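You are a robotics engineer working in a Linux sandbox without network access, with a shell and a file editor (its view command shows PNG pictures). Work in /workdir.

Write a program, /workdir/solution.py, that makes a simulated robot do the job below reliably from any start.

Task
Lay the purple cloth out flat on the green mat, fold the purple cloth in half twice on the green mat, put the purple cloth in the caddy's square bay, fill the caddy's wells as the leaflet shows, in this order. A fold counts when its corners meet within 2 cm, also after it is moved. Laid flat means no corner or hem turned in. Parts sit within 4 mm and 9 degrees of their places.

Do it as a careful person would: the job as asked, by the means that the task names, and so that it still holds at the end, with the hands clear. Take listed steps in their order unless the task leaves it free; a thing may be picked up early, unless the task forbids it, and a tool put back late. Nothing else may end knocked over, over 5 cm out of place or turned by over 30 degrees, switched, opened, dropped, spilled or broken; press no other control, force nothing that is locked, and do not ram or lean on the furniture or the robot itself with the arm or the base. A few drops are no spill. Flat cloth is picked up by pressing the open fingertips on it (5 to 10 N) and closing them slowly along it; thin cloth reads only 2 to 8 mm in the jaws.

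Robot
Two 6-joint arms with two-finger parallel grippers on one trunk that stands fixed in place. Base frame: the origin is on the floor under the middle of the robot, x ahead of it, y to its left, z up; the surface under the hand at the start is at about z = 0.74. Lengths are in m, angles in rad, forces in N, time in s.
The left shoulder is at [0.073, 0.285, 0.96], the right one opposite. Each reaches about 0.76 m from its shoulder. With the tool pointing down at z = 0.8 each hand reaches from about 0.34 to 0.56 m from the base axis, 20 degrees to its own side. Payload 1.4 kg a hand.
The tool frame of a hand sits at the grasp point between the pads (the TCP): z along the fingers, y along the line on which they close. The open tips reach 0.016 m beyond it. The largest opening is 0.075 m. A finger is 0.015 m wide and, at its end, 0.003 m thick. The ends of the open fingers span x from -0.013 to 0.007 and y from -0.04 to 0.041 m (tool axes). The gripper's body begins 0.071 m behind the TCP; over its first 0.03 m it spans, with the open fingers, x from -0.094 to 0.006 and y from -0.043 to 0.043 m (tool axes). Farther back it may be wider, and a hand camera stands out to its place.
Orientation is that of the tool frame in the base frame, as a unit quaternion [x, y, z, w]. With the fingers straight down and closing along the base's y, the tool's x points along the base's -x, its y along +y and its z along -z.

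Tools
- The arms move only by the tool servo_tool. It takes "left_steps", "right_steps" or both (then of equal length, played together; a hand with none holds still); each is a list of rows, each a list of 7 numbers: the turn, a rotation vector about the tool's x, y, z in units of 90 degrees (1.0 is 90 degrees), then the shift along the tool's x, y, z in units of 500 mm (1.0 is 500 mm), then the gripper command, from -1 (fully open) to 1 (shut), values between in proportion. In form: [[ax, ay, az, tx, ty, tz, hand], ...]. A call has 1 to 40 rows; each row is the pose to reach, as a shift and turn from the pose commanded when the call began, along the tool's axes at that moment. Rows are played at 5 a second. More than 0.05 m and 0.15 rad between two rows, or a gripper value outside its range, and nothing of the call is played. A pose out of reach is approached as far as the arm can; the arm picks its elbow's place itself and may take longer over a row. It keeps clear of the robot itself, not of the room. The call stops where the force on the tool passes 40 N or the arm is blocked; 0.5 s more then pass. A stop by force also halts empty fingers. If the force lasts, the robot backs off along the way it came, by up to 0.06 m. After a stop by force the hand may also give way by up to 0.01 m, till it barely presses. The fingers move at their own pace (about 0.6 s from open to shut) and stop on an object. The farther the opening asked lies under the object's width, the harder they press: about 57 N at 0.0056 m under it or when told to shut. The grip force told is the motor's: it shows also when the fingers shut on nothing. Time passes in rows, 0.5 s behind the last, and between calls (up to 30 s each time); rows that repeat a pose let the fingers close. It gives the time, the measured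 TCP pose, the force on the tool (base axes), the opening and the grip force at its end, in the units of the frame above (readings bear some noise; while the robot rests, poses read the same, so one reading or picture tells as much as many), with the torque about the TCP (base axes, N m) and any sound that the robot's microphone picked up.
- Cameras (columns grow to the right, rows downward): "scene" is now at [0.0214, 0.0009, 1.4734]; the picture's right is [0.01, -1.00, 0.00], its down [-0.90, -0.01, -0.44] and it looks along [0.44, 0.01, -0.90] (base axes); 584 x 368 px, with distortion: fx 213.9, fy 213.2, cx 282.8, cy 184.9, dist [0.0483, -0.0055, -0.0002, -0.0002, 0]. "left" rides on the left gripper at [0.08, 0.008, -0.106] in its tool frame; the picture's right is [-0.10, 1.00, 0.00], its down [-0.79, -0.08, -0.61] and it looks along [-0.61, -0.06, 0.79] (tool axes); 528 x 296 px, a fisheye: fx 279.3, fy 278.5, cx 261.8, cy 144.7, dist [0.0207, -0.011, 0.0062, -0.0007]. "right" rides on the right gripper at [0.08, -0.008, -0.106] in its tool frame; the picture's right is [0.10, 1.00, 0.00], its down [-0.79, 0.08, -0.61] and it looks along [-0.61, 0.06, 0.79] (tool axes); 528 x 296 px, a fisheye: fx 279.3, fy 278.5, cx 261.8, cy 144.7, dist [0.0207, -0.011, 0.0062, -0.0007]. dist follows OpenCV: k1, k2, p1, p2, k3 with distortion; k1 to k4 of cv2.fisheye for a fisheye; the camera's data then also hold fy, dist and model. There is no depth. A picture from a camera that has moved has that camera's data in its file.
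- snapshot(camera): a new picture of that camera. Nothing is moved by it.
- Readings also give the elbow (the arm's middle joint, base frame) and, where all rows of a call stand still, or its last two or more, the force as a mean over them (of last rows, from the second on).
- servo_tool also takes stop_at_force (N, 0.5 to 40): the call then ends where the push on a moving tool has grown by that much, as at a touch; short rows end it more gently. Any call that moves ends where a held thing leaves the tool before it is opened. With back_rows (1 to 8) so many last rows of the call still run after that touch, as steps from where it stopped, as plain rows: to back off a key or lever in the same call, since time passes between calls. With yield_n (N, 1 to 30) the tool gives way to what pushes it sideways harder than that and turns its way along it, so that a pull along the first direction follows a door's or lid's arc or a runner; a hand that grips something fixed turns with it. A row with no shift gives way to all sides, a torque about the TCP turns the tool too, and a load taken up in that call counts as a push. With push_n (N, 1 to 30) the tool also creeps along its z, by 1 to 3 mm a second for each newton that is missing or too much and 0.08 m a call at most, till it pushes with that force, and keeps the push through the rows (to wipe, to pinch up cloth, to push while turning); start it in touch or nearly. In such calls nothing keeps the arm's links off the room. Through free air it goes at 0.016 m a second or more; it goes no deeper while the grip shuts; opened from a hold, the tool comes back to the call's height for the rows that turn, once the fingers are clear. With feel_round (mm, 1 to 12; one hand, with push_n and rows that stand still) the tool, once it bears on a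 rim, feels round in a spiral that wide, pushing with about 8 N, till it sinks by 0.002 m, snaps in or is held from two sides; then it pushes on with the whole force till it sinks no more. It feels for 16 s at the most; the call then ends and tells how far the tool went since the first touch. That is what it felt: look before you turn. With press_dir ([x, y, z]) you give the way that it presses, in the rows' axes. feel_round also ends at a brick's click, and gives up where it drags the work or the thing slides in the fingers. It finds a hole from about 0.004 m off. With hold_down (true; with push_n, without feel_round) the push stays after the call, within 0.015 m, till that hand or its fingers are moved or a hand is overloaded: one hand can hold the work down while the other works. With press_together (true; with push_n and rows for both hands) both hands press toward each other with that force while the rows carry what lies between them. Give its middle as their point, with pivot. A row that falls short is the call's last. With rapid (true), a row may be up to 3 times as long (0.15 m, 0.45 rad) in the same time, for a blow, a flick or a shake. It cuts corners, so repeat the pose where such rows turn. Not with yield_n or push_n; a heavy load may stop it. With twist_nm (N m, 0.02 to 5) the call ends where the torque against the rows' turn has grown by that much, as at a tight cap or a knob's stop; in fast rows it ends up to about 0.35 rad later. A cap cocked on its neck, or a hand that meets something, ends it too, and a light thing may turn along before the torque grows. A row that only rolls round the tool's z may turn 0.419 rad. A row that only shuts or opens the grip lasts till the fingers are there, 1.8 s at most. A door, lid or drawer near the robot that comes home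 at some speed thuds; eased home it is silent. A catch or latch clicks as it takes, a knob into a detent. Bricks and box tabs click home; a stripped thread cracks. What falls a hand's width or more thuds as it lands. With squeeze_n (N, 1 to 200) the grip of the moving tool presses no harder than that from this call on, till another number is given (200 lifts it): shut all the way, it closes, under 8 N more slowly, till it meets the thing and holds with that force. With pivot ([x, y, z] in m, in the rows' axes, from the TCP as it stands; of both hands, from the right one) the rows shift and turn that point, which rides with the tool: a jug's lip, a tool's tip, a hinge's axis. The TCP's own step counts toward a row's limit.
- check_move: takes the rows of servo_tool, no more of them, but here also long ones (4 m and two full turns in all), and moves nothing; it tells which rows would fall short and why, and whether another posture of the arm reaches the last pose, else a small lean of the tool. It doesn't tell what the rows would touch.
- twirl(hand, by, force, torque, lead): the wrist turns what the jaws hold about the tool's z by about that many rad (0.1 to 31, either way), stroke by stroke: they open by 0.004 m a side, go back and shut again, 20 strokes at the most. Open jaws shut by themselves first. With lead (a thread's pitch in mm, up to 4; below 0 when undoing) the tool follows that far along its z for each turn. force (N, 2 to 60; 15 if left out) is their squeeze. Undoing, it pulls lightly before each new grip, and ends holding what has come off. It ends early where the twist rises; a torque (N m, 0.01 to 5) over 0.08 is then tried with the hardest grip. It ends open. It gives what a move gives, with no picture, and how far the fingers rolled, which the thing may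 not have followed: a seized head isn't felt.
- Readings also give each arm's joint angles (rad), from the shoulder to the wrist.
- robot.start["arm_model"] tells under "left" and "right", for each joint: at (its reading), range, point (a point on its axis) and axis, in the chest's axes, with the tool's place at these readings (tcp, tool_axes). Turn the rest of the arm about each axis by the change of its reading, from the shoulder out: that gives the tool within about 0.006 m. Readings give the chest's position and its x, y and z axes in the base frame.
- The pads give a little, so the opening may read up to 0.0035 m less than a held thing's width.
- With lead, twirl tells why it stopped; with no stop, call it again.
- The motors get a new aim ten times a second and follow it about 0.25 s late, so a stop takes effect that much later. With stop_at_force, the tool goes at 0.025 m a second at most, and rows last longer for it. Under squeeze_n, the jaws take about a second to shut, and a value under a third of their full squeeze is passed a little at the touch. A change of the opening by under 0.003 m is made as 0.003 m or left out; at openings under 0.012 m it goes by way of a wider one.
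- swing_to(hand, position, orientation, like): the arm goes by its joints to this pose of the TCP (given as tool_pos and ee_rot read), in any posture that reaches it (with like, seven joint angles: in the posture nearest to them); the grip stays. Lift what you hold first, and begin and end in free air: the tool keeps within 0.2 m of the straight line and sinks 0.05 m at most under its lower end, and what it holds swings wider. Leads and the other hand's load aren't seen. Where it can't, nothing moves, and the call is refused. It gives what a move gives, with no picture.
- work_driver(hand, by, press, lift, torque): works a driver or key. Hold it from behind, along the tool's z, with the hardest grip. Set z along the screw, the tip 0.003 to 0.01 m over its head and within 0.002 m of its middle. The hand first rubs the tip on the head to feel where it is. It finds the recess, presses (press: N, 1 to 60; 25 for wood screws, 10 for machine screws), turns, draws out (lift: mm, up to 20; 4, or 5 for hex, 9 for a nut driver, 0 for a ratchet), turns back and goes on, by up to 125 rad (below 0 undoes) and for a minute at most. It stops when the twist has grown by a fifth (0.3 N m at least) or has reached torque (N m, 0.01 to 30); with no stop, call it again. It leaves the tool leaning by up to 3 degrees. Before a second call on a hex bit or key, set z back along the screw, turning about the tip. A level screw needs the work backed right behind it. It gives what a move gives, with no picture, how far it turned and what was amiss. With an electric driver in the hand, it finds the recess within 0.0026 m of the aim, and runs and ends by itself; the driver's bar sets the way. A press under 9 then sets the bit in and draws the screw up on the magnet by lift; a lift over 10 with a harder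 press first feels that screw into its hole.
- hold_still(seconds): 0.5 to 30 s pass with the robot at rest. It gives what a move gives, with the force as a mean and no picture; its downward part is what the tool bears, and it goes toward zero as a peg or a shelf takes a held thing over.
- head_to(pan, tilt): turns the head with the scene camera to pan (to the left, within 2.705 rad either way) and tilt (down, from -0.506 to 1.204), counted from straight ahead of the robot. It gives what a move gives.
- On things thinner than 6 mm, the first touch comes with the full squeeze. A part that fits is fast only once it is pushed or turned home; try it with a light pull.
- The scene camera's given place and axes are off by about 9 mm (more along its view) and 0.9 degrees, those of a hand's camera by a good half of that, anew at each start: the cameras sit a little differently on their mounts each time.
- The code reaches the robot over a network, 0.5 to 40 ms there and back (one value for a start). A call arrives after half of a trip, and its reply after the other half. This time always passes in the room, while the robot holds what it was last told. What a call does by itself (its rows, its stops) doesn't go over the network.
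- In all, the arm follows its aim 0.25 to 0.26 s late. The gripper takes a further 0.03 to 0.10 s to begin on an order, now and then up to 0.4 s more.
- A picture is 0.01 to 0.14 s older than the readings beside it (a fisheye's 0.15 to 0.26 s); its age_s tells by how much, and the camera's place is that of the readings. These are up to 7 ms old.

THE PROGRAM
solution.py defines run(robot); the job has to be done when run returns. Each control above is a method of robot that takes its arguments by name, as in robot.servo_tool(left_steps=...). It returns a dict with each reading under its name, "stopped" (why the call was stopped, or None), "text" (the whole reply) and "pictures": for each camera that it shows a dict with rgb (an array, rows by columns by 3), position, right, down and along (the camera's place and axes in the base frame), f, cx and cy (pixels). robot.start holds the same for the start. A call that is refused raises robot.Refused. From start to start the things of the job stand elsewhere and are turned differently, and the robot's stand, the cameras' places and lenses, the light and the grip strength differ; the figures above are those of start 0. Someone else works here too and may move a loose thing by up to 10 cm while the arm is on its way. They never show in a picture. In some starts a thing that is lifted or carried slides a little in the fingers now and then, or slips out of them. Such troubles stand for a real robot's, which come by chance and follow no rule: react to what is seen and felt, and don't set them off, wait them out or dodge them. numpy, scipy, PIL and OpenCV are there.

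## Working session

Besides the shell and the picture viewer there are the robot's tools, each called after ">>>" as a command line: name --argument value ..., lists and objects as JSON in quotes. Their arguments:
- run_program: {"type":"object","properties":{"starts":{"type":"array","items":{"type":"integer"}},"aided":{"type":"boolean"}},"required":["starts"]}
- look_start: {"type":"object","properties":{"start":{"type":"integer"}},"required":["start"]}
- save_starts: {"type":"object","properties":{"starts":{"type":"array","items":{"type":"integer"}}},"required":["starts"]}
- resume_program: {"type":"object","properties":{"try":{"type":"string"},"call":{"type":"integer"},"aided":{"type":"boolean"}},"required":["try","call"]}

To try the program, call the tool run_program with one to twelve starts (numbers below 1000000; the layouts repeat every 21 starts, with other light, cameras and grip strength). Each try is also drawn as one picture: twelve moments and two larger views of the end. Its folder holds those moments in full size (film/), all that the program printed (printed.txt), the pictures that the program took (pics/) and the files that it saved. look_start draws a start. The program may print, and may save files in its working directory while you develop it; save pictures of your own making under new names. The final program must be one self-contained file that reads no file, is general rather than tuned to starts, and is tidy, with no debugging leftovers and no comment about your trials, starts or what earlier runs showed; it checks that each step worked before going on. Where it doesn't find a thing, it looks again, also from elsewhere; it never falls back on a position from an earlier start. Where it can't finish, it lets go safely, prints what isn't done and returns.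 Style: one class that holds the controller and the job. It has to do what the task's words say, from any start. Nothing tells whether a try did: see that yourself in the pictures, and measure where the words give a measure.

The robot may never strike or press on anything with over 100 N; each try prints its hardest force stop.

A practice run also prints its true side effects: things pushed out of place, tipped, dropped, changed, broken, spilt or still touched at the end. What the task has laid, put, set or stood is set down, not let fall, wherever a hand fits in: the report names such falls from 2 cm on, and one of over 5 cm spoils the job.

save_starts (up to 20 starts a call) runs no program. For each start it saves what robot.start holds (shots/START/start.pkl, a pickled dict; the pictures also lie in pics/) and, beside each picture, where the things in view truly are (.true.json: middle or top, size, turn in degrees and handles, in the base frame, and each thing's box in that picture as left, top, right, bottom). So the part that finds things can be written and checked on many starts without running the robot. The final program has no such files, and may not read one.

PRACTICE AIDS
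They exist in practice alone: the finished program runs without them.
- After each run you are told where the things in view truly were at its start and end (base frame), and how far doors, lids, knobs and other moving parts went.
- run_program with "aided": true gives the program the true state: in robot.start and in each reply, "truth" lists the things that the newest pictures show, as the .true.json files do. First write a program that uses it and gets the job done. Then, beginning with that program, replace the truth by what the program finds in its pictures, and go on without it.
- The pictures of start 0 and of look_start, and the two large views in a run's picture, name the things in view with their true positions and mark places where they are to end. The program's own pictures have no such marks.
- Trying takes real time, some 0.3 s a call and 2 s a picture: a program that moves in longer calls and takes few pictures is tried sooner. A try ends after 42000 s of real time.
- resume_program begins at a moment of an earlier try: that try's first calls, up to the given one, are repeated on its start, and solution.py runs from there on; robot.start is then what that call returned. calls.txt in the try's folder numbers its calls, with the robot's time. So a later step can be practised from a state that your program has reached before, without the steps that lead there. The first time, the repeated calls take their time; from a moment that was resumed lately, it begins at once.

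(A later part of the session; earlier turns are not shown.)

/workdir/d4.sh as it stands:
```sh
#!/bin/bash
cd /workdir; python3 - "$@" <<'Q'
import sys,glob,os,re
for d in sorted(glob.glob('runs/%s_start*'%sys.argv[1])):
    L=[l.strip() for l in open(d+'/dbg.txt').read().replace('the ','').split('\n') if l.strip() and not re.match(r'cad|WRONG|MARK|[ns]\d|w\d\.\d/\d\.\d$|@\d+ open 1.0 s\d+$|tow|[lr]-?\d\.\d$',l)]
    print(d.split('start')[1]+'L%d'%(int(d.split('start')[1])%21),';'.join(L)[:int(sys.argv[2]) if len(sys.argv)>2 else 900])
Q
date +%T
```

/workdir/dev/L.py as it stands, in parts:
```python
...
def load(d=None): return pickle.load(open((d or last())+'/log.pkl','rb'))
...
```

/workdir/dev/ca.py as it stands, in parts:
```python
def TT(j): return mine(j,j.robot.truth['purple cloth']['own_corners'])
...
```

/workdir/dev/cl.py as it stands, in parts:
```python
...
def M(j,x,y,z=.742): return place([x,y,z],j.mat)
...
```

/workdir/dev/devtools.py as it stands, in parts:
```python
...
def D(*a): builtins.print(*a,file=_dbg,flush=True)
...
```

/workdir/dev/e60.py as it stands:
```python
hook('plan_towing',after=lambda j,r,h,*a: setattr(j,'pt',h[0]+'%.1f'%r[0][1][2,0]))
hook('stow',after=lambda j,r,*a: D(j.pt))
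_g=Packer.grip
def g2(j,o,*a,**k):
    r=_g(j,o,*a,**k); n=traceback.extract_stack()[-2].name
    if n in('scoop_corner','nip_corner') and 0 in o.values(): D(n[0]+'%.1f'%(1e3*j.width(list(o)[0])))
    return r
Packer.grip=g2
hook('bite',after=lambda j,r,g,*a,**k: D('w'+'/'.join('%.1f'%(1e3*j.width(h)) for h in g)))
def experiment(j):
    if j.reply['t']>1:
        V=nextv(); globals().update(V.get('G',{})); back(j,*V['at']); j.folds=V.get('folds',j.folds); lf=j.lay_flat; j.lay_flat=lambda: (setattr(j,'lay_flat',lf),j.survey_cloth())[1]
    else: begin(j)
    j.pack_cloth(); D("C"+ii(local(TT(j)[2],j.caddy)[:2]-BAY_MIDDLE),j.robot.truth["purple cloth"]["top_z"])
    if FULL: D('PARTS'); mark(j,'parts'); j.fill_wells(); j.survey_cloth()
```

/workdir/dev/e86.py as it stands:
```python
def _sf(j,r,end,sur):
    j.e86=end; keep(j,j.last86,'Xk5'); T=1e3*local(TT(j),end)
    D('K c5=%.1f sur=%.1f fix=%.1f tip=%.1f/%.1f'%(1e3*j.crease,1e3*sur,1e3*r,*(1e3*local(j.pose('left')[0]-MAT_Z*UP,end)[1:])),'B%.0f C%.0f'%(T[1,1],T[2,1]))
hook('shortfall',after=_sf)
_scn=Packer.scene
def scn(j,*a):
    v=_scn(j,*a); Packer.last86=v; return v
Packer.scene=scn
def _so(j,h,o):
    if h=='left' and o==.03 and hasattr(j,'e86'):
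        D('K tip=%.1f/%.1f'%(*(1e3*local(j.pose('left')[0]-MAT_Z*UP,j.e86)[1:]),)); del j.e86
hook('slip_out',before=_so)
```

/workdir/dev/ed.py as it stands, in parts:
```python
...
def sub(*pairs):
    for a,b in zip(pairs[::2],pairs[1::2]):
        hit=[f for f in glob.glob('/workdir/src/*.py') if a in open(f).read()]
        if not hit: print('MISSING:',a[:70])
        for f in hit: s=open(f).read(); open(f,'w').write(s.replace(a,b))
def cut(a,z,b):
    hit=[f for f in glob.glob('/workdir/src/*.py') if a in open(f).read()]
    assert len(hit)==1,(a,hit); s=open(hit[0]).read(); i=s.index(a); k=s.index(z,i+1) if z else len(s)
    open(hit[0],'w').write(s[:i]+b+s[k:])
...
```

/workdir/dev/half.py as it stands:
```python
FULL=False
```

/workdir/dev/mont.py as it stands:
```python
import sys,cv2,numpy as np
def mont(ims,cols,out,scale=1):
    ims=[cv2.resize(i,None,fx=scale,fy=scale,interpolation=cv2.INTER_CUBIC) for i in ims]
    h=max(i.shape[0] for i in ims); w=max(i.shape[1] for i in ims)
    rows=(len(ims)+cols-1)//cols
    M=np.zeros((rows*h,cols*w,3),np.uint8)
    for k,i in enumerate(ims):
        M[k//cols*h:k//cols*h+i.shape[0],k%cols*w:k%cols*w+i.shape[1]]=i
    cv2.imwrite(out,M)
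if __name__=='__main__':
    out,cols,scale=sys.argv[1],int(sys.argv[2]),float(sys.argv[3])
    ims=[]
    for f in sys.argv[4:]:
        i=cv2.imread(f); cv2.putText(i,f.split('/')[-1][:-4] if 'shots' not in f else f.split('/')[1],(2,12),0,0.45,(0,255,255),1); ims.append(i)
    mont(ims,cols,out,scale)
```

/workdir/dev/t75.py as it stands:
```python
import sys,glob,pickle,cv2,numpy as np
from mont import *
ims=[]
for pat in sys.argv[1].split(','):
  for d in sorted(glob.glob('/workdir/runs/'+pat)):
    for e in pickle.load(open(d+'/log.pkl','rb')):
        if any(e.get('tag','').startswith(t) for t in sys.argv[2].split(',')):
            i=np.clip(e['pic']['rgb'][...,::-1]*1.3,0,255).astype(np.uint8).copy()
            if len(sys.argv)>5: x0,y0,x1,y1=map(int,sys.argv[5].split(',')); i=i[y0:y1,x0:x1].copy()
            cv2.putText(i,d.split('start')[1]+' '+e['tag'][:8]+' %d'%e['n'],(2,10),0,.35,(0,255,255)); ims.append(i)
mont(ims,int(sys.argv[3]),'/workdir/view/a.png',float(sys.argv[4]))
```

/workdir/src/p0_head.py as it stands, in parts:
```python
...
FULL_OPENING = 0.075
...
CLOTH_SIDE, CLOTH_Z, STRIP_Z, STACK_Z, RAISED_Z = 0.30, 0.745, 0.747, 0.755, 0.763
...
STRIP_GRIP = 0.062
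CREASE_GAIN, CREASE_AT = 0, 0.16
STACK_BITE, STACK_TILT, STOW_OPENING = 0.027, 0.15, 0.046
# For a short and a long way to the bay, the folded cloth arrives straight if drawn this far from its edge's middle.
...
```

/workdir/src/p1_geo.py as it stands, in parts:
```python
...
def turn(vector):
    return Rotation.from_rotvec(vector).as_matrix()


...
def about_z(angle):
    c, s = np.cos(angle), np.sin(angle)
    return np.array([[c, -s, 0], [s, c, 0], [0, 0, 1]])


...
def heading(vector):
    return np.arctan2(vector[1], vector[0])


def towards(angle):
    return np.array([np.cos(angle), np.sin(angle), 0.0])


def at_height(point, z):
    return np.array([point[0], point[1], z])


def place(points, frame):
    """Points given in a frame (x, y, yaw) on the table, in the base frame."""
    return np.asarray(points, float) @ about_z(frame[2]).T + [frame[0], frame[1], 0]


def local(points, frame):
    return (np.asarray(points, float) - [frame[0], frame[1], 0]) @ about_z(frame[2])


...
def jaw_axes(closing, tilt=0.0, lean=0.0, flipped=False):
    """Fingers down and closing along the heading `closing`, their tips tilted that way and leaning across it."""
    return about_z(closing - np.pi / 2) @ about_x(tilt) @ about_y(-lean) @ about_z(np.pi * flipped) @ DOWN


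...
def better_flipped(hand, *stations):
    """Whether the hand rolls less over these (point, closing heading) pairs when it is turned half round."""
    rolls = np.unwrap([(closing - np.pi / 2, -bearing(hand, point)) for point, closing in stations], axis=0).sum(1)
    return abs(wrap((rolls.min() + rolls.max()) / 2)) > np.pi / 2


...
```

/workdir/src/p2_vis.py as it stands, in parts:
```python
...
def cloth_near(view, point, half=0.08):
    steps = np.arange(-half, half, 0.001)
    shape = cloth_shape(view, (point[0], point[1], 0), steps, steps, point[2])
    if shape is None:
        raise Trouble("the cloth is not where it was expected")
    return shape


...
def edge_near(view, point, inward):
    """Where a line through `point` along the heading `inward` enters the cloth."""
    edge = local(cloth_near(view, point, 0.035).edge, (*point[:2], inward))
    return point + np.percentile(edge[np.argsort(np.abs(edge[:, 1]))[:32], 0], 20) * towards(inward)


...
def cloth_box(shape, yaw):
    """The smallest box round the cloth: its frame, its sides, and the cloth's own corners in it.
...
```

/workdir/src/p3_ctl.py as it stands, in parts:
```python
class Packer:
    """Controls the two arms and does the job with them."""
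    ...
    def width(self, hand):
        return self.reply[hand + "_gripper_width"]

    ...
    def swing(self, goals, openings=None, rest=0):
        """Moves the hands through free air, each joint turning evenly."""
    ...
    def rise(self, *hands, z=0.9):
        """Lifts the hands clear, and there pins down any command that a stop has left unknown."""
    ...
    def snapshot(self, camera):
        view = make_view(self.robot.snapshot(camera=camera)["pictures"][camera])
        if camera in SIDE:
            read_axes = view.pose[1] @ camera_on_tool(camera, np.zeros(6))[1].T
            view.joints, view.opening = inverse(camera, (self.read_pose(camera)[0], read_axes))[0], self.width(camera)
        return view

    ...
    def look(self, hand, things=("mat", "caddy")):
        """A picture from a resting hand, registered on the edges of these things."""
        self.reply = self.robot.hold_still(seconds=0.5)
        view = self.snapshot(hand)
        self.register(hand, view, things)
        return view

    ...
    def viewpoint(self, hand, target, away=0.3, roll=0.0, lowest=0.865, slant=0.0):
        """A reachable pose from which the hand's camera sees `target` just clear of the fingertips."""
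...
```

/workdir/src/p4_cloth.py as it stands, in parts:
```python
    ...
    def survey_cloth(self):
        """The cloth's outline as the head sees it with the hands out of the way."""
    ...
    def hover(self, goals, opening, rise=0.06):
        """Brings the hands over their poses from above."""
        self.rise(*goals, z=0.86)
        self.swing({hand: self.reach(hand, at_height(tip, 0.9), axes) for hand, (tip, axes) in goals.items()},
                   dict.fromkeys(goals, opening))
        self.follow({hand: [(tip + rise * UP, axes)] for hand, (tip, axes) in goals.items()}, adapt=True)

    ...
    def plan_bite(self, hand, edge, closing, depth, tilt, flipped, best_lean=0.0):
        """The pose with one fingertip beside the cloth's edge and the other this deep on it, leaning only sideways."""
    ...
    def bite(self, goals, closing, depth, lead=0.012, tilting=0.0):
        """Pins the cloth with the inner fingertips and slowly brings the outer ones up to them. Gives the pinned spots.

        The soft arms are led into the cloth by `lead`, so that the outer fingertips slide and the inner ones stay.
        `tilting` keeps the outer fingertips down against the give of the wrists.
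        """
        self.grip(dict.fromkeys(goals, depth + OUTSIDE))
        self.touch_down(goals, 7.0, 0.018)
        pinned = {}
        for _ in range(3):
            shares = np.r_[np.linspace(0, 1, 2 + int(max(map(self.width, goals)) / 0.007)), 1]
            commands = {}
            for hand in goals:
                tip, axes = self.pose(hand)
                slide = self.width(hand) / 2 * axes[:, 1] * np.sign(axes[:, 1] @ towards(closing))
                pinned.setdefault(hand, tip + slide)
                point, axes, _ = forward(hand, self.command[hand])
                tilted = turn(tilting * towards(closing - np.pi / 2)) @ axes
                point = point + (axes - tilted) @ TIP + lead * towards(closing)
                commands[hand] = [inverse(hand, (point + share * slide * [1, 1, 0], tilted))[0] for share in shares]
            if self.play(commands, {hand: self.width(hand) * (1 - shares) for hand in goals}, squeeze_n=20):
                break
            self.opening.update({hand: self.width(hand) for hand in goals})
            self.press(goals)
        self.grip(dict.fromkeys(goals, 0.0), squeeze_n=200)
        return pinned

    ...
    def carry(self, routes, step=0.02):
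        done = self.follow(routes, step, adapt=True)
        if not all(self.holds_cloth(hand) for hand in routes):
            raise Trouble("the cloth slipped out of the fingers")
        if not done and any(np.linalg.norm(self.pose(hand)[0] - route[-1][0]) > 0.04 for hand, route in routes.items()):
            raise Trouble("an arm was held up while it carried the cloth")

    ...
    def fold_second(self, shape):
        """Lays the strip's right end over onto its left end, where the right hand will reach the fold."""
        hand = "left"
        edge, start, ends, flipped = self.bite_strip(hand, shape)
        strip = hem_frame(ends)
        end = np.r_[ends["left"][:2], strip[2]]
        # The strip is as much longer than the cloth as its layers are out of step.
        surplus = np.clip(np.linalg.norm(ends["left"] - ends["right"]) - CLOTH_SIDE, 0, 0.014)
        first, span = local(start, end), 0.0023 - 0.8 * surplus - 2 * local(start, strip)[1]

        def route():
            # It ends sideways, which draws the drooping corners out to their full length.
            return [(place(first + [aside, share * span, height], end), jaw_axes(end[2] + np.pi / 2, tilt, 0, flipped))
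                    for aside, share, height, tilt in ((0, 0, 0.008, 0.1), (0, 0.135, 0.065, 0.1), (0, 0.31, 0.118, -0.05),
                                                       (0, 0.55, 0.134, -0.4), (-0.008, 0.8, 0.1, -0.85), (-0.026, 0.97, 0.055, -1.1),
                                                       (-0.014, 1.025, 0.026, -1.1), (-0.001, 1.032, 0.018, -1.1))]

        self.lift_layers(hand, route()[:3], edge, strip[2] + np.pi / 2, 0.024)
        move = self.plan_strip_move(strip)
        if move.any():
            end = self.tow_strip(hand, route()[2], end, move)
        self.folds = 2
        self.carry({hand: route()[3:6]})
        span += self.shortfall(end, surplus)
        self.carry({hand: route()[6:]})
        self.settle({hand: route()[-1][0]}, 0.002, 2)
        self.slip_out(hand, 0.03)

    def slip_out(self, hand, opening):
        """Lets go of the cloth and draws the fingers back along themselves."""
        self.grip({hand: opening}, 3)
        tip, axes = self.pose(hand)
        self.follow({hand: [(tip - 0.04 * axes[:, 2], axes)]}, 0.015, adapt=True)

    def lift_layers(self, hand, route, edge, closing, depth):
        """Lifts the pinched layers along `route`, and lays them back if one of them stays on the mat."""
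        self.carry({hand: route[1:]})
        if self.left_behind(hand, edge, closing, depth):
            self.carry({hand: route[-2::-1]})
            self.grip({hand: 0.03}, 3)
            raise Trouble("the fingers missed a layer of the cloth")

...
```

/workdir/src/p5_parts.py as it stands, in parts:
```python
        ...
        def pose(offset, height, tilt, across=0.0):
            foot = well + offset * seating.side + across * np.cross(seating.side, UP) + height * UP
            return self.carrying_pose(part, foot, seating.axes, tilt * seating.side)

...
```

View /workdir/view/a.png

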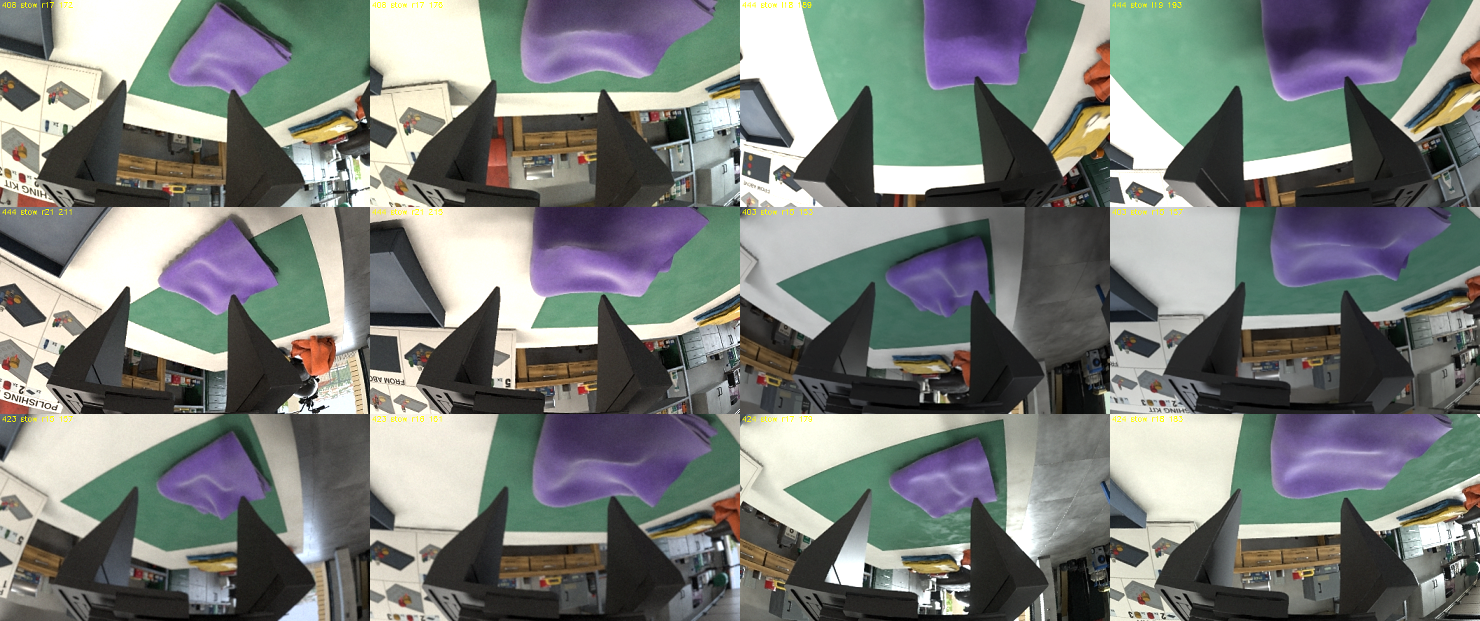

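```bash
cd /workdir/dev && python3 - <<'Q'
from ed import *
sub('slide * [1, 1, 0], tilted','slide * [1, 1, SINK], tilted','CREASE_GAIN, CREASE_AT = 0, 0.16','SINK = 0\nCREASE_GAIN, CREASE_AT = 0, 0.147')
cut('        def route():\n','        self.lift_layers(hand, route()[:3]','''        def route():
            # It ends sideways with the near side raised, which draws the drooping corners out to their full length.
            return [(place(first + [aside, share * span, height], end),
                     turn(roll * towards(end[2] + np.pi / 2)) @ jaw_axes(end[2] + np.pi / 2, tilt, 0, flipped))
                    for aside, share, height, tilt, roll in SECOND_FOLD]

''')
sub('STACK_BITE, STACK_TILT, STOW','''# Stations of the second fold: shift away from the corners' side, share of the way, height, tilt and roll.
SECOND_FOLD = ((0, 0, 0.008, 0.1, 0), (0, 0.135, 0.065, 0.1, 0), (0, 0.31, 0.118, -0.05, 0),
               (0.012, 0.55, 0.134, -0.4, 0), (0.012, 0.81, 0.1, -0.85, 0.25), (-0.024, 0.96, 0.055, -1.1, 0.25),
               (-0.014, 1.02, 0.026, -1.1, 0.1), (0.001, 1.032, 0.018, -1.1, 0))
STACK_BITE, STACK_TILT, STOW''')
Q
cat > e88.py <<'Q'
VB=[dict(),dict(o=22),dict(o=22,t=.3,s=-.7),dict(o=14,d=22,t=.7,s=-.8,l=10),dict(o=22,g=.15)]
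exec(open('/workdir/dev/v88.txt').read())
RB=[]
def TS(j): j.snapshot('scene'); j.robot.pics.pop(); return TT(j)
def lift(j,i,stack):
    global OUTSIDE,SINK
    V=VB[i]; h='right'; edge=place([0,-.078,STACK_Z],stack); j.rise(h); j.swing({h:j.viewpoint(h,edge,.28)},{h:FULL_OPENING})
    stack,_,seen=cloth_box(cloth_near(j.look(h),at_height(stack,STACK_Z),.15),stack[2]); edge,cl=(seen[0]+seen[3])/2,heading(seen[3]-seen[0])+np.pi/2; d=V.get('d',27)/1e3
    OUTSIDE=V.get('o',11)/1e3; SINK=V.get('s',0); fl=better_flipped(h,(edge,cl)); PB=lambda e: j.plan_bite(h,e-.003*towards(cl-np.pi/2),cl,d,V.get('t',.15),fl,.45*(-1 if fl else 1))
    j.hover({h:PB(edge)},FULL_OPENING); pose=PB(edge_near(j.look(h),edge,cl)); T=[TS(j)]
    pin=j.bite({h:pose},cl,d,V.get('l',18)/1e3,V.get('g',0))[h]; OUTSIDE,SINK=.011,0; im=j.snapshot(h).rgb; j.robot.pics.pop(); T.append(TT(j)); w=j.width(h)
    c0=j.mat[2]+np.pi/2; P=lambda y,z:(at_height(pin+y*towards(c0),z),pose[1])
    j.carry({h:[P(0,.765),P(.012,.8),P(.02,.822),P(-.005,.8),P(-.028,.77)]},.015); T.append(TS(j)); j.slip_out(h,STOW_OPENING); T.append(TS(j))
    RB.append(dict(v=i,T=T,f=cl-np.pi/2,w=w,im=im)); pickle.dump(RB,open('lift.pkl','wb'))
    return stack+np.r_[-.03*towards(c0)[:2],0]
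_stow=Packer.stow
def stow(j,shape):
    stack=cloth_box(shape,j.mat[2])[0]; k=int(j.mat[0]*1e4)
    for n in range(NT*(not RB)):
        if cdist(TT(j),TT(j)).max()>.045 or local(at_height(stack,0),j.mat)[1]<-.13: break
        stack=lift(j,(k+n)%len(VB),stack)
    _stow(j,j.survey_cloth())
Packer.stow=stow; NT=8
Q
echo "" > v88.txt; cd ..; ./mk.sh dev/cl.py dev/pa.py dev/ca.py dev/half.py dev/e60.py dev/e86.py dev/e88.py; python3 -c "
print([s for s in range(450,490) if s%21 in (1,6,11,12,13,16,18,20)][:12])"; grep -n "def better_flipped" -A8 src/p1_geo.py
```

```text
NO ATTR last86 2222
NO ATTR pt 2207
[452, 453, 454, 457, 459, 461, 463, 468, 473, 474, 475, 478]
123:def better_flipped(hand, *stations):
124-    """Whether the hand rolls less over these (point, closing heading) pairs when it is turned half round."""
125-    rolls = np.unwrap([(closing - np.pi / 2, -bearing(hand, point)) for point, closing in stations], axis=0).sum(1)
126-    return abs(wrap((rolls.min() + rolls.max()) / 2)) > np.pi / 2
127-
128-
129-def forward(hand, q):
130-    """The TCP's place and axes, and a point and the direction of each joint's axis."""
131-    side, base = SIDE[hand], arm_base(hand)
```

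```bash
cd /workdir && sed -i 's/,\.45\*(-1 if fl else 1))/,.38)/' dev/e88.py && ./mk.sh dev/cl.py dev/pa.py dev/ca.py dev/half.py dev/e60.py dev/e86.py dev/e88.py; cat > dev/t121.py <<'Q'
from lay import *
from mont import *
import pickle
np.set_printoptions(precision=1,suppress=True,linewidth=200)
X=[]; I={}
for d in sorted(sum([glob.glob('/workdir/runs/%s_*/lift.pkl'%a) for a in sys.argv[1].split(',')],[])):
    for n,r in enumerate(pickle.load(open(d,'rb'))):
        P=[1e3*(T-T[2])@about_z(r['f']) for T in r['T']]; e=(P[3]-P[0])[[1,0,3]]
        X.append([int(d.split('start')[1][:-9]),r['v'],n,r['w']*1e3,*e[:,1],*e[:,0]]); im=np.clip(r['im'][20:200,170:350,::-1]*1.4,0,255).astype(np.uint8).copy()
        cv2.putText(im,'%d v%d n%d %d/%d/%d'%(*X[-1][:3],*e[:,1]),(2,10),0,.35,(0,255,255)); I.setdefault(r['v'],[]).append(im)
X=np.array(X); builtins.print('w By Ay Dy Bx Ax Dx')
for v in np.unique(X[:,1]):
    S=X[X[:,1]==v]; builtins.print(int(v),len(S),np.median(S[:,3:],0),(np.percentile(S[:,3:],84,0)-np.percentile(S[:,3:],16,0))/2,'Dy',*np.sort(S[:,6]).round().astype(int))
mont(sum([(I[v]+[0*im]*8)[:8] for v in sorted(I)],[]),8,'/workdir/view/a.png',1.0)
Q
```

```text
NO ATTR last86 2222
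NO ATTR pt 2207
```

>>> run_program --starts '[452,453,454,457,459,461,463,468,473,474,475,478]' --aided true

```text
start 452: the program ran to its end; ended at 506 s after 371 calls; force stops 1, the hardest at 40 N; side effects: none; picture: runs/216_start452/film.png
truly, at the start (base frame, m): purple cloth middle [0.531, -0.209, 0.749], its own corners [[0.628, -0.255, 0.762], [0.349, -0.187, 0.766], [0.405, -0.189, 0.748], [0.693, -0.155, 0.743]], 43% lying open; green mat top [0.549, 0.085, 0.741], turned -83.0 degrees; caddy's square bay top [0.633, -0.387, 0.745], turned -83.0 degrees; wax tin middle [0.412, -0.489, 0.76], turned 68.0 degrees; chrome paste tin middle [0.462, -0.358, 0.76], turned -9.0 degrees; alloy polish bottle middle [0.499, -0.573, 0.782], turned 27.0 degrees; touch-up paint bottle middle [0.444, -0.639, 0.77], turned 32.0 degrees; visor spray bottle middle [0.435, -0.583, 0.785], turned -165.0 degrees; saddle soap bottle middle [0.396, -0.343, 0.78], turned -105.0 degrees; spoke brush middle [0.495, -0.501, 0.777], turned 171.0 degrees
truly, at the end (base frame, m):

start 453: the program ran to its end; ended at 480 s after 372 calls; force stops 2, the hardest at 56 N; side effects: none; picture: runs/216_start453/film.png
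truly, at the start (base frame, m): purple cloth middle [0.425, -0.22, 0.749], its own corners [[0.515, -0.279, 0.762], [0.247, -0.174, 0.766], [0.303, -0.184, 0.748], [0.593, -0.188, 0.743]], 43% lying open; green mat top [0.481, 0.069, 0.741], turned -91.0 degrees; caddy's square bay top [0.502, -0.41, 0.745], turned -91.0 degrees; wax tin middle [0.354, -0.432, 0.76], turned -89.0 degrees; chrome paste tin middle [0.328, -0.62, 0.76], turned 100.0 degrees; alloy polish bottle middle [0.352, -0.337, 0.782], turned -26.0 degrees; touch-up paint bottle middle [0.353, -0.501, 0.77], turned -58.0 degrees; visor spray bottle middle [0.258, -0.597, 0.785], turned 107.0 degrees; saddle soap bottle middle [0.259, -0.447, 0.78], turned 88.0 degrees; spoke brush middle [0.245, -0.385, 0.777], turned -16.0 degrees; caddy middle [0.501, -0.471, 0.755], turned -91.0 degrees; polishing kit leaflet middle [0.757, -0.408, 0.873], turned -95.0 degrees
truly, at the end (base frame, m):

start 454: the program ran to its end; ended at 549 s after 388 calls; force stops 1, the hardest at 40 N; side effects: none; picture: runs/216_start454/film.png
truly, at the start (base frame, m): purple cloth middle [0.466, -0.228, 0.749], its own corners [[0.565, -0.271, 0.762], [0.284, -0.21, 0.766], [0.341, -0.211, 0.748], [0.628, -0.17, 0.744]], 42% lying open; green mat top [0.499, 0.062, 0.741], turned -82.0 degrees; caddy's square bay top [0.593, -0.408, 0.745], turned -82.0 degrees; wax tin middle [0.367, -0.499, 0.76], turned 136.0 degrees; chrome paste tin middle [0.439, -0.627, 0.76], turned 69.0 degrees; alloy polish bottle middle [0.345, -0.366, 0.782], turned -81.0 degrees; touch-up paint bottle middle [0.451, -0.516, 0.77], turned -21.0 degrees; visor spray bottle middle [0.41, -0.563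, 0.785], turned -87.0 degrees; saddle soap bottle middle [0.43, -0.404, 0.78], turned 171.0 degrees; spoke brush middle [0.334, -0.569, 0.777], turned 102.0 degrees; caddy middle [0.601, -0.469, 0.755], turned -82.0 degrees
truly, at the end (base frame, m):

start 457: the program ran to its end; ended at 511 s after 384 calls; force stops 5, the hardest at 49 N; side effects: none; picture: runs/216_start457/film.png
truly, at the start (base frame, m): purple cloth middle [0.491, -0.181, 0.749], its own corners [[0.589, -0.226, 0.762], [0.309, -0.16, 0.766], [0.366, -0.162, 0.748], [0.654, -0.126, 0.743]], 43% lying open; green mat top [0.507, 0.113, 0.741], turned -83.0 degrees; caddy's square bay top [0.595, -0.358, 0.745], turned -83.0 degrees; wax tin middle [0.443, -0.524, 0.76], turned 32.0 degrees; chrome paste tin middle [0.367, -0.46, 0.76], turned -83.0 degrees; alloy polish bottle middle [0.317, -0.226, 0.782], turned -176.0 degrees; touch-up paint bottle middle [0.448, -0.423, 0.77], turned -144.0 degrees; visor spray bottle middle [0.449, -0.604, 0.785], turned -143.0 degrees; saddle soap bottle middle [0.365, -0.396, 0.78], turned 143.0 degrees; spoke brush middle [0.441, -0.335, 0.777], turned 30.0 degrees
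truly, at the end (base frame, m):

start 459: the program ran to its end; ended at 706 s after 555 calls; force stops 4, the hardest at 59 N; side effects: none; picture: runs/216_start459/film.png
truly, at the start (base frame, m): purple cloth middle [0.411, -0.176, 0.749], its own corners [[0.506, -0.225, 0.762], [0.229, -0.147, 0.766], [0.286, -0.151, 0.748], [0.575, -0.127, 0.743]], 43% lying open; green mat top [0.439, 0.118, 0.741], turned -85.0 degrees; caddy's square bay top [0.506, -0.357, 0.745], turned -85.0 degrees; wax tin middle [0.338, -0.324, 0.76], turned -78.0 degrees; chrome paste tin middle [0.366, -0.425, 0.76], turned -81.0 degrees; alloy polish bottle middle [0.304, -0.437, 0.782], turned -162.0 degrees; touch-up paint bottle middle [0.307, -0.499, 0.77], turned 21.0 degrees; visor spray bottle middle [0.368, -0.494, 0.785], turned -38.0 degrees; saddle soap bottle middle [0.232, -0.352, 0.78], turned 24.0 degrees; spoke brush middle [0.323, -0.564, 0.777], turned 166.0 degrees; caddy middle [0.511, -0.418, 0.755], turned -85.0 degrees
truly, at the end (base frame, m):

start 461: the program ran to its end; ended at 501 s after 372 calls; force stops 1, the hardest at 40 N; side effects: none; picture: runs/216_start461/film.png
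truly, at the start (base frame, m): purple cloth middle [0.516, -0.191, 0.749], its own corners [[0.617, -0.229, 0.762], [0.333, -0.183, 0.766], [0.389, -0.181, 0.748], [0.674, -0.124, 0.743]], 43% lying open; green mat top [0.511, 0.104, 0.741], turned -79.0 degrees; caddy's square bay top [0.631, -0.36, 0.745], turned -79.0 degrees; wax tin middle [0.493, -0.434, 0.76], turned -71.0 degrees; chrome paste tin middle [0.487, -0.528, 0.76], turned -114.0 degrees; alloy polish bottle middle [0.471, -0.35, 0.782], turned 72.0 degrees; touch-up paint bottle middle [0.429, -0.458, 0.77], turned 133.0 degrees; visor spray bottle middle [0.402, -0.535, 0.785], turned 51.0 degrees; saddle soap bottle middle [0.359, -0.311, 0.78], turned 93.0 degrees; spoke brush middle [0.479, -0.603, 0.777], turned 114.0 degrees
truly, at the end (base frame, m):

start 463: the program ran to its end; ended at 485 s after 366 calls; force stops 1, the hardest at 46 N; side effects: none; picture: runs/216_start463/film.png
truly, at the start (base frame, m): purple cloth middle [0.424, -0.207, 0.749], its own corners [[0.522, -0.254, 0.762], [0.242, -0.185, 0.766], [0.299, -0.187, 0.748], [0.587, -0.154, 0.743]], 43% lying open; green mat top [0.443, 0.087, 0.741], turned -84.0 degrees; caddy's square bay top [0.526, -0.386, 0.745], turned -84.0 degrees; wax tin middle [0.265, -0.42, 0.76], turned 27.0 degrees; chrome paste tin middle [0.364, -0.424, 0.76], turned 151.0 degrees; alloy polish bottle middle [0.278, -0.541, 0.782], turned 158.0 degrees; touch-up paint bottle middle [0.348, -0.5, 0.77], turned -160.0 degrees; visor spray bottle middle [0.312, -0.651, 0.785], turned 33.0 degrees; saddle soap bottle middle [0.374, -0.335, 0.78], turned 28.0 degrees; spoke brush middle [0.405, -0.608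, 0.777], turned 71.0 degrees; caddy middle [0.532, -0.446, 0.755], turned -84.0 degrees
truly, at the end (base frame, m):

start 468: the program ran to its end; ended at 496 s after 376 calls; force stops 5, the hardest at 48 N; side effects: none; picture: runs/216_start468/film.png
truly, at the start (base frame, m): purple cloth middle [0.402, -0.211, 0.749], its own corners [[0.491, -0.272, 0.762], [0.225, -0.161, 0.766], [0.281, -0.172, 0.748], [0.571, -0.183, 0.743]], 43% lying open; green mat top [0.465, 0.076, 0.741], turned -92.0 degrees; caddy's square bay top [0.475, -0.403, 0.745], turned -92.0 degrees; wax tin middle [0.285, -0.437, 0.76], turned 117.0 degrees; chrome paste tin middle [0.298, -0.593, 0.76], turned 167.0 degrees; alloy polish bottle middle [0.216, -0.639, 0.782], turned -40.0 degrees; touch-up paint bottle middle [0.237, -0.309, 0.77], turned 69.0 degrees; visor spray bottle middle [0.25, -0.529, 0.785], turned 114.0 degrees; saddle soap bottle middle [0.312, -0.524, 0.78], turned -96.0 degrees; spoke brush middle [0.217, -0.38, 0.777], turned -76.0 degrees; caddy middle [0.473, -0.464, 0.755], turned -92.0 degrees
truly, at the end (base frame, m):

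start 473: the program ran to its end; ended at 514 s after 378 calls; force stops 1, the hardest at 42 N; side effects: none; picture: runs/216_start473/film.png
truly, at the start (base frame, m): purple cloth middle [0.531, -0.209, 0.749], its own corners [[0.628, -0.255, 0.762], [0.349, -0.187, 0.766], [0.405, -0.189, 0.748], [0.693, -0.155, 0.743]], 43% lying open; green mat top [0.549, 0.085, 0.741], turned -83.0 degrees; caddy's square bay top [0.633, -0.387, 0.745], turned -83.0 degrees; wax tin middle [0.412, -0.489, 0.76], turned 68.0 degrees; chrome paste tin middle [0.462, -0.358, 0.76], turned -9.0 degrees; alloy polish bottle middle [0.499, -0.573, 0.782], turned 27.0 degrees; touch-up paint bottle middle [0.444, -0.639, 0.77], turned 32.0 degrees; visor spray bottle middle [0.435, -0.583, 0.785], turned -165.0 degrees; saddle soap bottle middle [0.396, -0.343, 0.78], turned -105.0 degrees; spoke brush middle [0.495, -0.501, 0.777], turned 171.0 degrees
truly, at the end (base frame, m):

start 474: the program ran to its end; ended at 502 s after 365 calls; force stops 1, the hardest at 45 N; side effects: none; picture: runs/216_start474/film.png
truly, at the start (base frame, m): purple cloth middle [0.425, -0.22, 0.749], its own corners [[0.515, -0.279, 0.762], [0.247, -0.174, 0.766], [0.303, -0.184, 0.748], [0.593, -0.188, 0.743]], 43% lying open; green mat top [0.481, 0.069, 0.741], turned -91.0 degrees; caddy's square bay top [0.502, -0.41, 0.745], turned -91.0 degrees; wax tin middle [0.354, -0.432, 0.76], turned -89.0 degrees; chrome paste tin middle [0.328, -0.62, 0.76], turned 100.0 degrees; alloy polish bottle middle [0.352, -0.337, 0.782], turned -26.0 degrees; touch-up paint bottle middle [0.353, -0.501, 0.77], turned -58.0 degrees; visor spray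 bottle middle [0.259, -0.597, 0.785], turned 107.0 degrees; saddle soap bottle middle [0.26, -0.447, 0.78], turned 88.0 degrees; spoke brush middle [0.245, -0.385, 0.777], turned -16.0 degrees; caddy middle [0.501, -0.471, 0.755], turned -91.0 degrees
truly, at the end (base frame, m):

start 475: the program ran to its end; ended at 484 s after 361 calls; force stops 0; side effects: none; picture: runs/216_start475/film.png
truly, at the start (base frame, m): purple cloth middle [0.466, -0.228, 0.749], its own corners [[0.565, -0.271, 0.762], [0.284, -0.21, 0.766], [0.341, -0.211, 0.748], [0.628, -0.17, 0.744]], 42% lying open; green mat top [0.499, 0.062, 0.741], turned -82.0 degrees; caddy's square bay top [0.593, -0.408, 0.745], turned -82.0 degrees; wax tin middle [0.367, -0.499, 0.76], turned 136.0 degrees; chrome paste tin middle [0.439, -0.627, 0.76], turned 69.0 degrees; alloy polish bottle middle [0.345, -0.366, 0.782], turned -81.0 degrees; touch-up paint bottle middle [0.451, -0.516, 0.77], turned -21.0 degrees; visor spray bottle middle [0.41, -0.563, 0.785], turned -87.0 degrees; saddle soap bottle middle [0.43, -0.404, 0.78], turned 171.0 degrees; spoke brush middle [0.334, -0.569, 0.777], turned 102.0 degrees
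truly, at the end (base frame, m):

start 478: the program ran to its end; ended at 491 s after 366 calls; force stops 1, the hardest at 40 N; side effects: none; picture: runs/216_start478/film.png
truly, at the start (base frame, m): purple cloth middle [0.491, -0.181, 0.749], its own corners [[0.589, -0.226, 0.762], [0.309, -0.16, 0.766], [0.366, -0.162, 0.748], [0.654, -0.126, 0.743]], 43% lying open; green mat top [0.507, 0.113, 0.741], turned -83.0 degrees; caddy's square bay top [0.595, -0.358, 0.745], turned -83.0 degrees; wax tin middle [0.443, -0.524, 0.76], turned 32.0 degrees; chrome paste tin middle [0.367, -0.46, 0.76], turned -83.0 degrees; alloy polish bottle middle [0.317, -0.226, 0.782], turned -176.0 degrees; touch-up paint bottle middle [0.448, -0.423, 0.77], turned -144.0 degrees; visor spray bottle middle [0.449, -0.604, 0.785], turned -143.0 degrees; saddle soap bottle middle [0.365, -0.396, 0.78], turned 143.0 degrees; spoke brush middle [0.441, -0.335, 0.777], turned 30.0 degrees
truly, at the end (base frame, m):
```

```bash
cd /workdir && ./d4.sh 216 | sed 's/fix=[^ ]* tip=[^ ]* //; s/K tip=[^;]*;//' && cd dev && python3 t121.py 216
```

```text
452L11 @107 A-3/11 B-3/7;w4.0;K c5=150.9 sur=5.1 B-1 C-8;@141 A-6/8 B-3/8 D-5/3 M10;w8.4;w7.4;w8.4;!229 8r force on tool passe;w7.4;w8.4;w8.7;w8.1;w8.7;@343 A-14/7 B-6/8 D0/-4 M18;w8.4;@366 A-12/6 B-6/4 D-1/-9 M19;C(-63 81) 0.782
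453L12 @77 open 0.99 s283;@106 A0/7 B-6/1;w9.0;K c5=144.0 sur=0.0 B2 C1;@141 A5/21 B-5/2 D-1/7 M22;w7.6;w8.8;w10.4;!232 4r force on tool passe;!235 3r force on tool passe;w8.5;w8.7;w8.5;w10.4;w9.7;@344 A5/22 B-5/2 D7/5 M23;w9.7;@367 A6/22 B-4/-1 D9/6 M25;C(-66 57) 0.78
454L13 @78 open 0.89 s241 NOTFLAT;@104 open 0.97 s281;@132 A-2/15 B-10/9;w6.5;K c5=151.9 sur=6.9 B-0 C-9;@164 A-13/8 B-7/9 D-3/7 M15;w7.6;w8.8;w8.8;!252 6r force on tool passe;w7.6;w8.5;w7.7;w8.3;w8.3;@360 A-20/6 B-10/6 D-12/-6 M21;w8.1;@383 A-18/0 B-9/-2 D-8/-17 M20;C(-67 75) 0.779
457L16 @107 A1/13 B-2/9;w6.7;K c5=155.0 sur=5.6 B0 C-4;@149 A4/8 B1/5 D7/-1 M9;w7.5;w8.5;w8.3;w9.0;w10.0;w9.0;!306 4r force on tool passe;!309 4r force on tool passe;w8.5;!336 5r force on tool passe;!338 7r force on tool passe;!342 4r force on tool passe;w8.5;@355 A2/24 B0/10 D8/15 M24;w8.5;@379 A0/22 B2/9 D8/19 M22;C(-88 25) 0.783
459L18 @106 A1/10 B-6/4;w6.0;K c5=154.8 sur=3.6 B-1 C-5;@141 A6/9 B-5/5 D8/0 M14;w7.2;!181 7r force on tool passe;w6.2;w7.8;w7.8;w8.0;w8.6;!306 3r force on tool passe;!308 5r force on tool passe;!310 3r force on tool passe;w4.0;w7.2;@345 A9/20 B-4/10 D13/6 M22;w7.6;@369 A16/22 B-3/13 D18/9 M27;@371 A16/22 B-3/13 D18/9 M27;w8.4;@396 A17/20 B-2/13 D19/6 M26;@398 A17/20 B-2/13 D19/6 M26;w8.0;@418 A19/19 B-1/13 D20/6 M27;@420 A19/19 B-1/13 D20/6 M27;w8.8;@443 A20/19 B0/14 D20/5 M28;@445 A20/19 B0/14 D20/5 M28;w8.8;@469 A20/17 B0/13 D19/1 M26;@471 A20/17 B0/13 D19/1 M26;w8.4;@495 A24/17 B1/14 D23/1 M29;@497 A24/17 B1/14 D23/1 M29;w7.4;@522 ODD(205 174)0.80 A24/16 B0/14 D22/-2 M29;no free hem of cloth is to be seen;no free hem of cloth is to be seen;no free hem of cloth is to be seen;no free hem of cloth is to be seen;no free hem of cloth is to be seen;no free 
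461L20 @104 A-6/14 B-5/8;w7.3;K c5=150.4 sur=6.1 B-1 C-8;@143 A-1/9 B-3/7 D3/8 M9;w8.4;w8.4;w8.4;w8.4;!258 8r force on tool passe;w7.6;w8.1;w7.8;w7.8;@344 A-10/17 B-6/13 D-3/5 M20;w7.3;@367 A-6/14 B-4/14 D0/6 M15;C(-52 76) 0.78
463L1 @109 A-1/10 B4/6;w8.2;K c5=151.7 sur=3.4 B0 C-5;@143 A1/16 B2/6 D1/7 M16;w7.4;w9.1;!207 7r force on tool passe;w8.9;w8.9;w7.9;w8.2;w10.8;w8.6;@337 A-7/17 B-1/5 D-4/10 M18;w8.6;@361 A-4/14 B0/0 D-1/3 M15;C(-56 67) 0.779
468L6 @106 A-1/10 B-5/7;w6.4;K c5=155.9 sur=3.2 B-0 C-6;@139 A7/7 B-6/5 D8/-1 M15;w8.7;!177 3r force on tool passe;!180 3r force on tool passe;!183 4r force on tool passe;w7.8;w8.7;w8.3;w8.8;w8.5;!306 3r force on tool passe;!308 3r force on tool passe;w6.9;w8.5;@349 A18/15 B0/6 D27/-1 M28;w8.8;@371 A18/14 B0/2 D28/-2 M28;C(-61 77) 0.786
473L11 @111 A-1/14 B-3/8;w4.7;K c5=154.9 sur=6.1 B-4 C-7;@154 A5/7 B-2/3 D1/0 M9;w8.2;w8.2;w8.2;w8.8;w8.6;!291 7r force on tool passe;w7.7;w8.6;w7.8;@351 A-2/14 B0/11 D4/5 M14;w7.6;@373 A-4/18 B-4/13 D3/8 M18;C(-73 56) 0.779
474L12 @78 open 0.99 s283;@107 A1/14 B-4/11;w7.0;K c5=153.1 sur=7.1 B0 C-11;@140 A9/12 B-4/11 D2/8 M15;w9.1;w9.5;w8.8;!228 5r force on tool passe;w8.0;w7.7;w8.0;w9.1;w9.8;@337 A13/18 B-3/9 D21/6 M24;w8.8;@360 A15/12 B-3/2 D24/-1 M27;C(-58 77) 0.785
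475L13 @107 A1/13 B-3/9;w6.7;K c5=152.9 sur=5.8 B0 C-7;@140 A0/7 B1/10 D-5/4 M10;w8.5;w7.8;w8.6;w8.2;w7.8;w8.6;w8.0;w7.8;@333 A-4/14 B0/11 D-7/2 M15;w8.6;@356 A-1/5 B0/0 D-4/-7 M12;C(-55 82) 0.78
478L16 @108 A0/8 B-2/3;w7.6;K c5=153.4 sur=1.0 B1 C-2;@142 A1/9 B-3/3 D2/-4 M13;w7.8;w8.6;w7.8;w7.6;!254 3r force on tool passe;w8.4;w8.9;w7.3;w7.8;@337 A3/9 B-3/1 D7/-11 M20;w7.8;@361 A3/5 B-3/-1 D7/-22 M27;C(-57 78) 0.779
11:56:28
w By Ay Dy Bx Ax Dx
0 20 [ 8.2 -0.9 -0.8 -3.  -0.2 -0.1  0.6] [0.4 2.1 2.1 2.4 0.9 1.9 3.1] Dy -10 -10 -6 -6 -5 -5 -5 -4 -3 -3 -3 -3 -2 -2 -2 -1 -1 0 1 2
1 20 [ 8.2 -0.1 -0.  -1.1  0.2  0.4  1.2] [0.6 2.1 2.4 2.4 1.  1.8 2.2] Dy -6 -5 -4 -4 -3 -3 -3 -2 -2 -1 -1 -1 -1 1 1 1 1 1 2 5
2 21 [8.6 0.3 1.5 1.9 0.4 0.3 0.2] [0.8 1.3 2.4 2.4 0.9 1.7 2.5] Dy -2 -1 0 0 1 1 1 1 1 2 2 2 2 2 3 4 5 5 5 7 7
3 17 [ 8.   1.5  1.6  0.8 -0.4 -0.4 -1. ] [0.7 1.2 1.9 2.8 0.9 1.7 1.4] Dy -7 -5 -2 -2 -2 -1 0 0 1 1 1 1 2 3 5 5 6
4 18 [ 8.4  0.9  1.9  3.  -0.   0.   0.4] [0.4 1.3 1.5 1.6 1.  1.5 2.1] Dy -1 0 0 1 1 1 2 2 3 3 3 3 3 3 4 4 4 5
```

View /workdir/view/a.png

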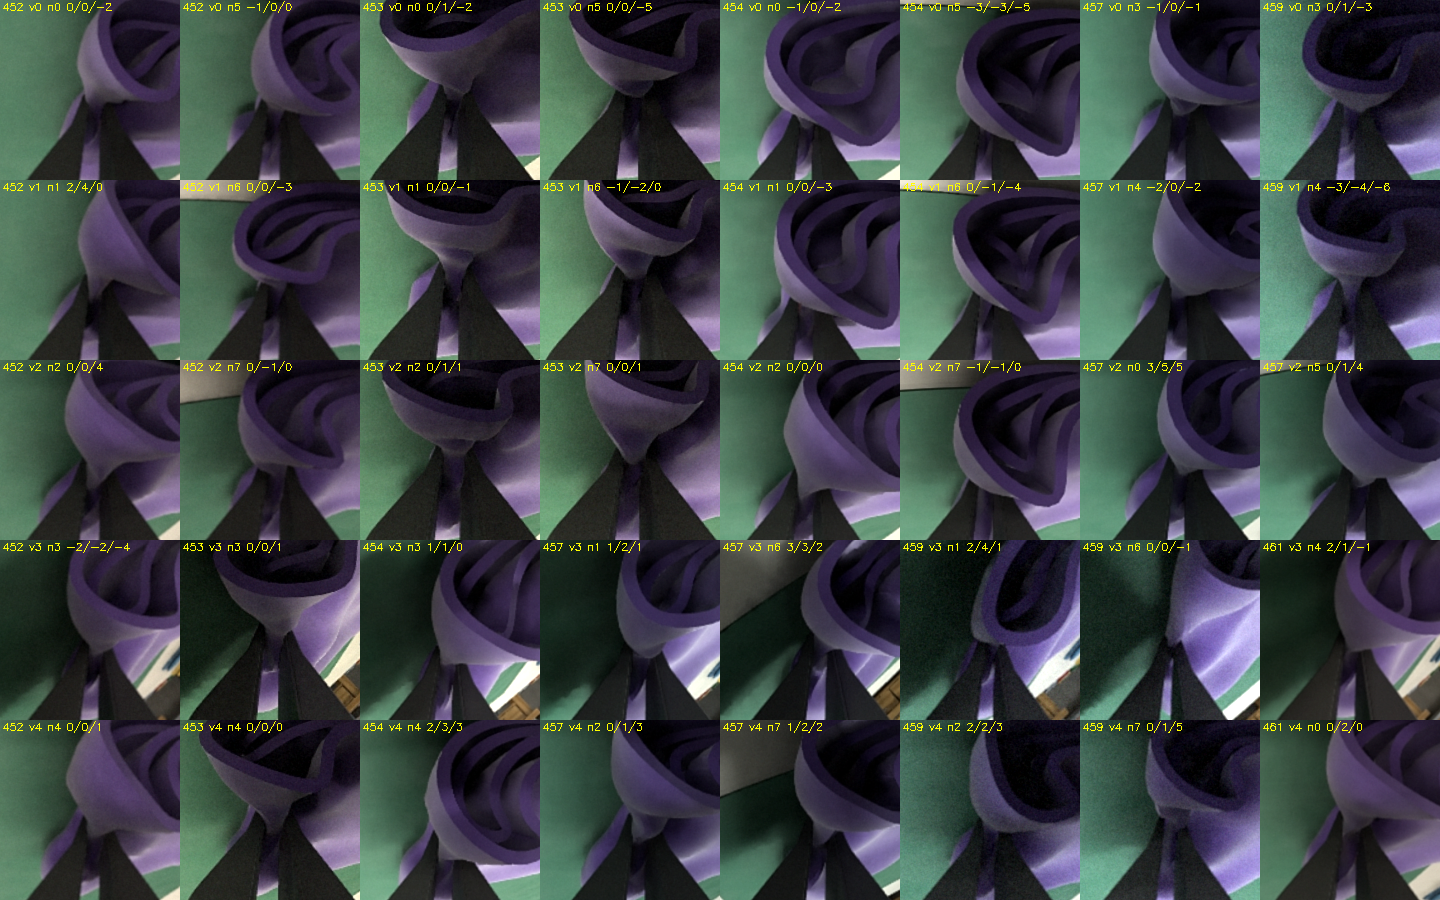

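```bash
cd /workdir/dev && cat > t122.py <<'Q'
import glob,re,sys,numpy as np
np.set_printoptions(precision=2,suppress=True,linewidth=200)
runs=sys.argv[1].split(','); X=[]
for i,r in enumerate(runs):
  for d in sorted(glob.glob('/workdir/runs/%s_*/dbg.txt'%r)):
    t=open(d).read(); k=re.findall(r'w(\S+)\n(?:tow.*\n)?K c5=(\S+) sur=(\S+) fix=(\S+)',t); m=re.findall(r'^@\d+ A(\S+)/(\S+) B(\S+)/(\S+) D(\S+)/(\S+) M(\d+)',t,re.M)
    if len(k)==1 and m: X.append([i,*map(float,k[0]),*map(float,m[0])])
X=np.array(X); y=(X[:,6]+X[:,10]-X[:,8])/2-X[:,4]; E=np.eye(len(runs))[X[:,0].astype(int)]
for n,F in(('none',E),('c,sur',np.c_[X[:,2]-150,X[:,3],E]),('c,sur,w',np.c_[X[:,2]-150,X[:,3],X[:,1]-7,E])):
    b=np.linalg.lstsq(F,y,rcond=None)[0]; print(n,b,'%.2f'%(y-F@b).std())
Q
python3 t122.py 213,214,216; python3 - <<'Q'
import glob,re,pickle
for d in sorted(glob.glob('/workdir/runs/216_*')):
    R=pickle.load(open(d+'/lift.pkl','rb')); t=open(d+'/dbg.txt').read().split('K tip')[1]; n=0; o=[]
    for l in t.split('\n'):
        if l.startswith('!'): o.append(R[n]['v'] if n<8 else 'x')
        if re.match(r'w\d',l): n+=1
    print(d[-3:],o,end='; ')
Q
python3 t75.py '216_start459' 'Xc2' 5 1.6 130,60,400,260
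```

```text
none [5.04 0.63 3.54] 4.07
c,sur [-0.71 -0.29  5.77  4.03  6.52] 2.46
c,sur,w [-0.65 -0.25  0.92  5.57  4.35  6.54] 2.22
452 [3]; 453 [3, 3]; 454 [3]; 457 [3, 3, 4, 4, 4]; 459 [3, 3, 3, 3]; 461 [3]; 463 [3]; 468 [3, 3, 3, 3, 3]; 473 [3]; 474 [3]; 475 []; 478 [3]; 
```

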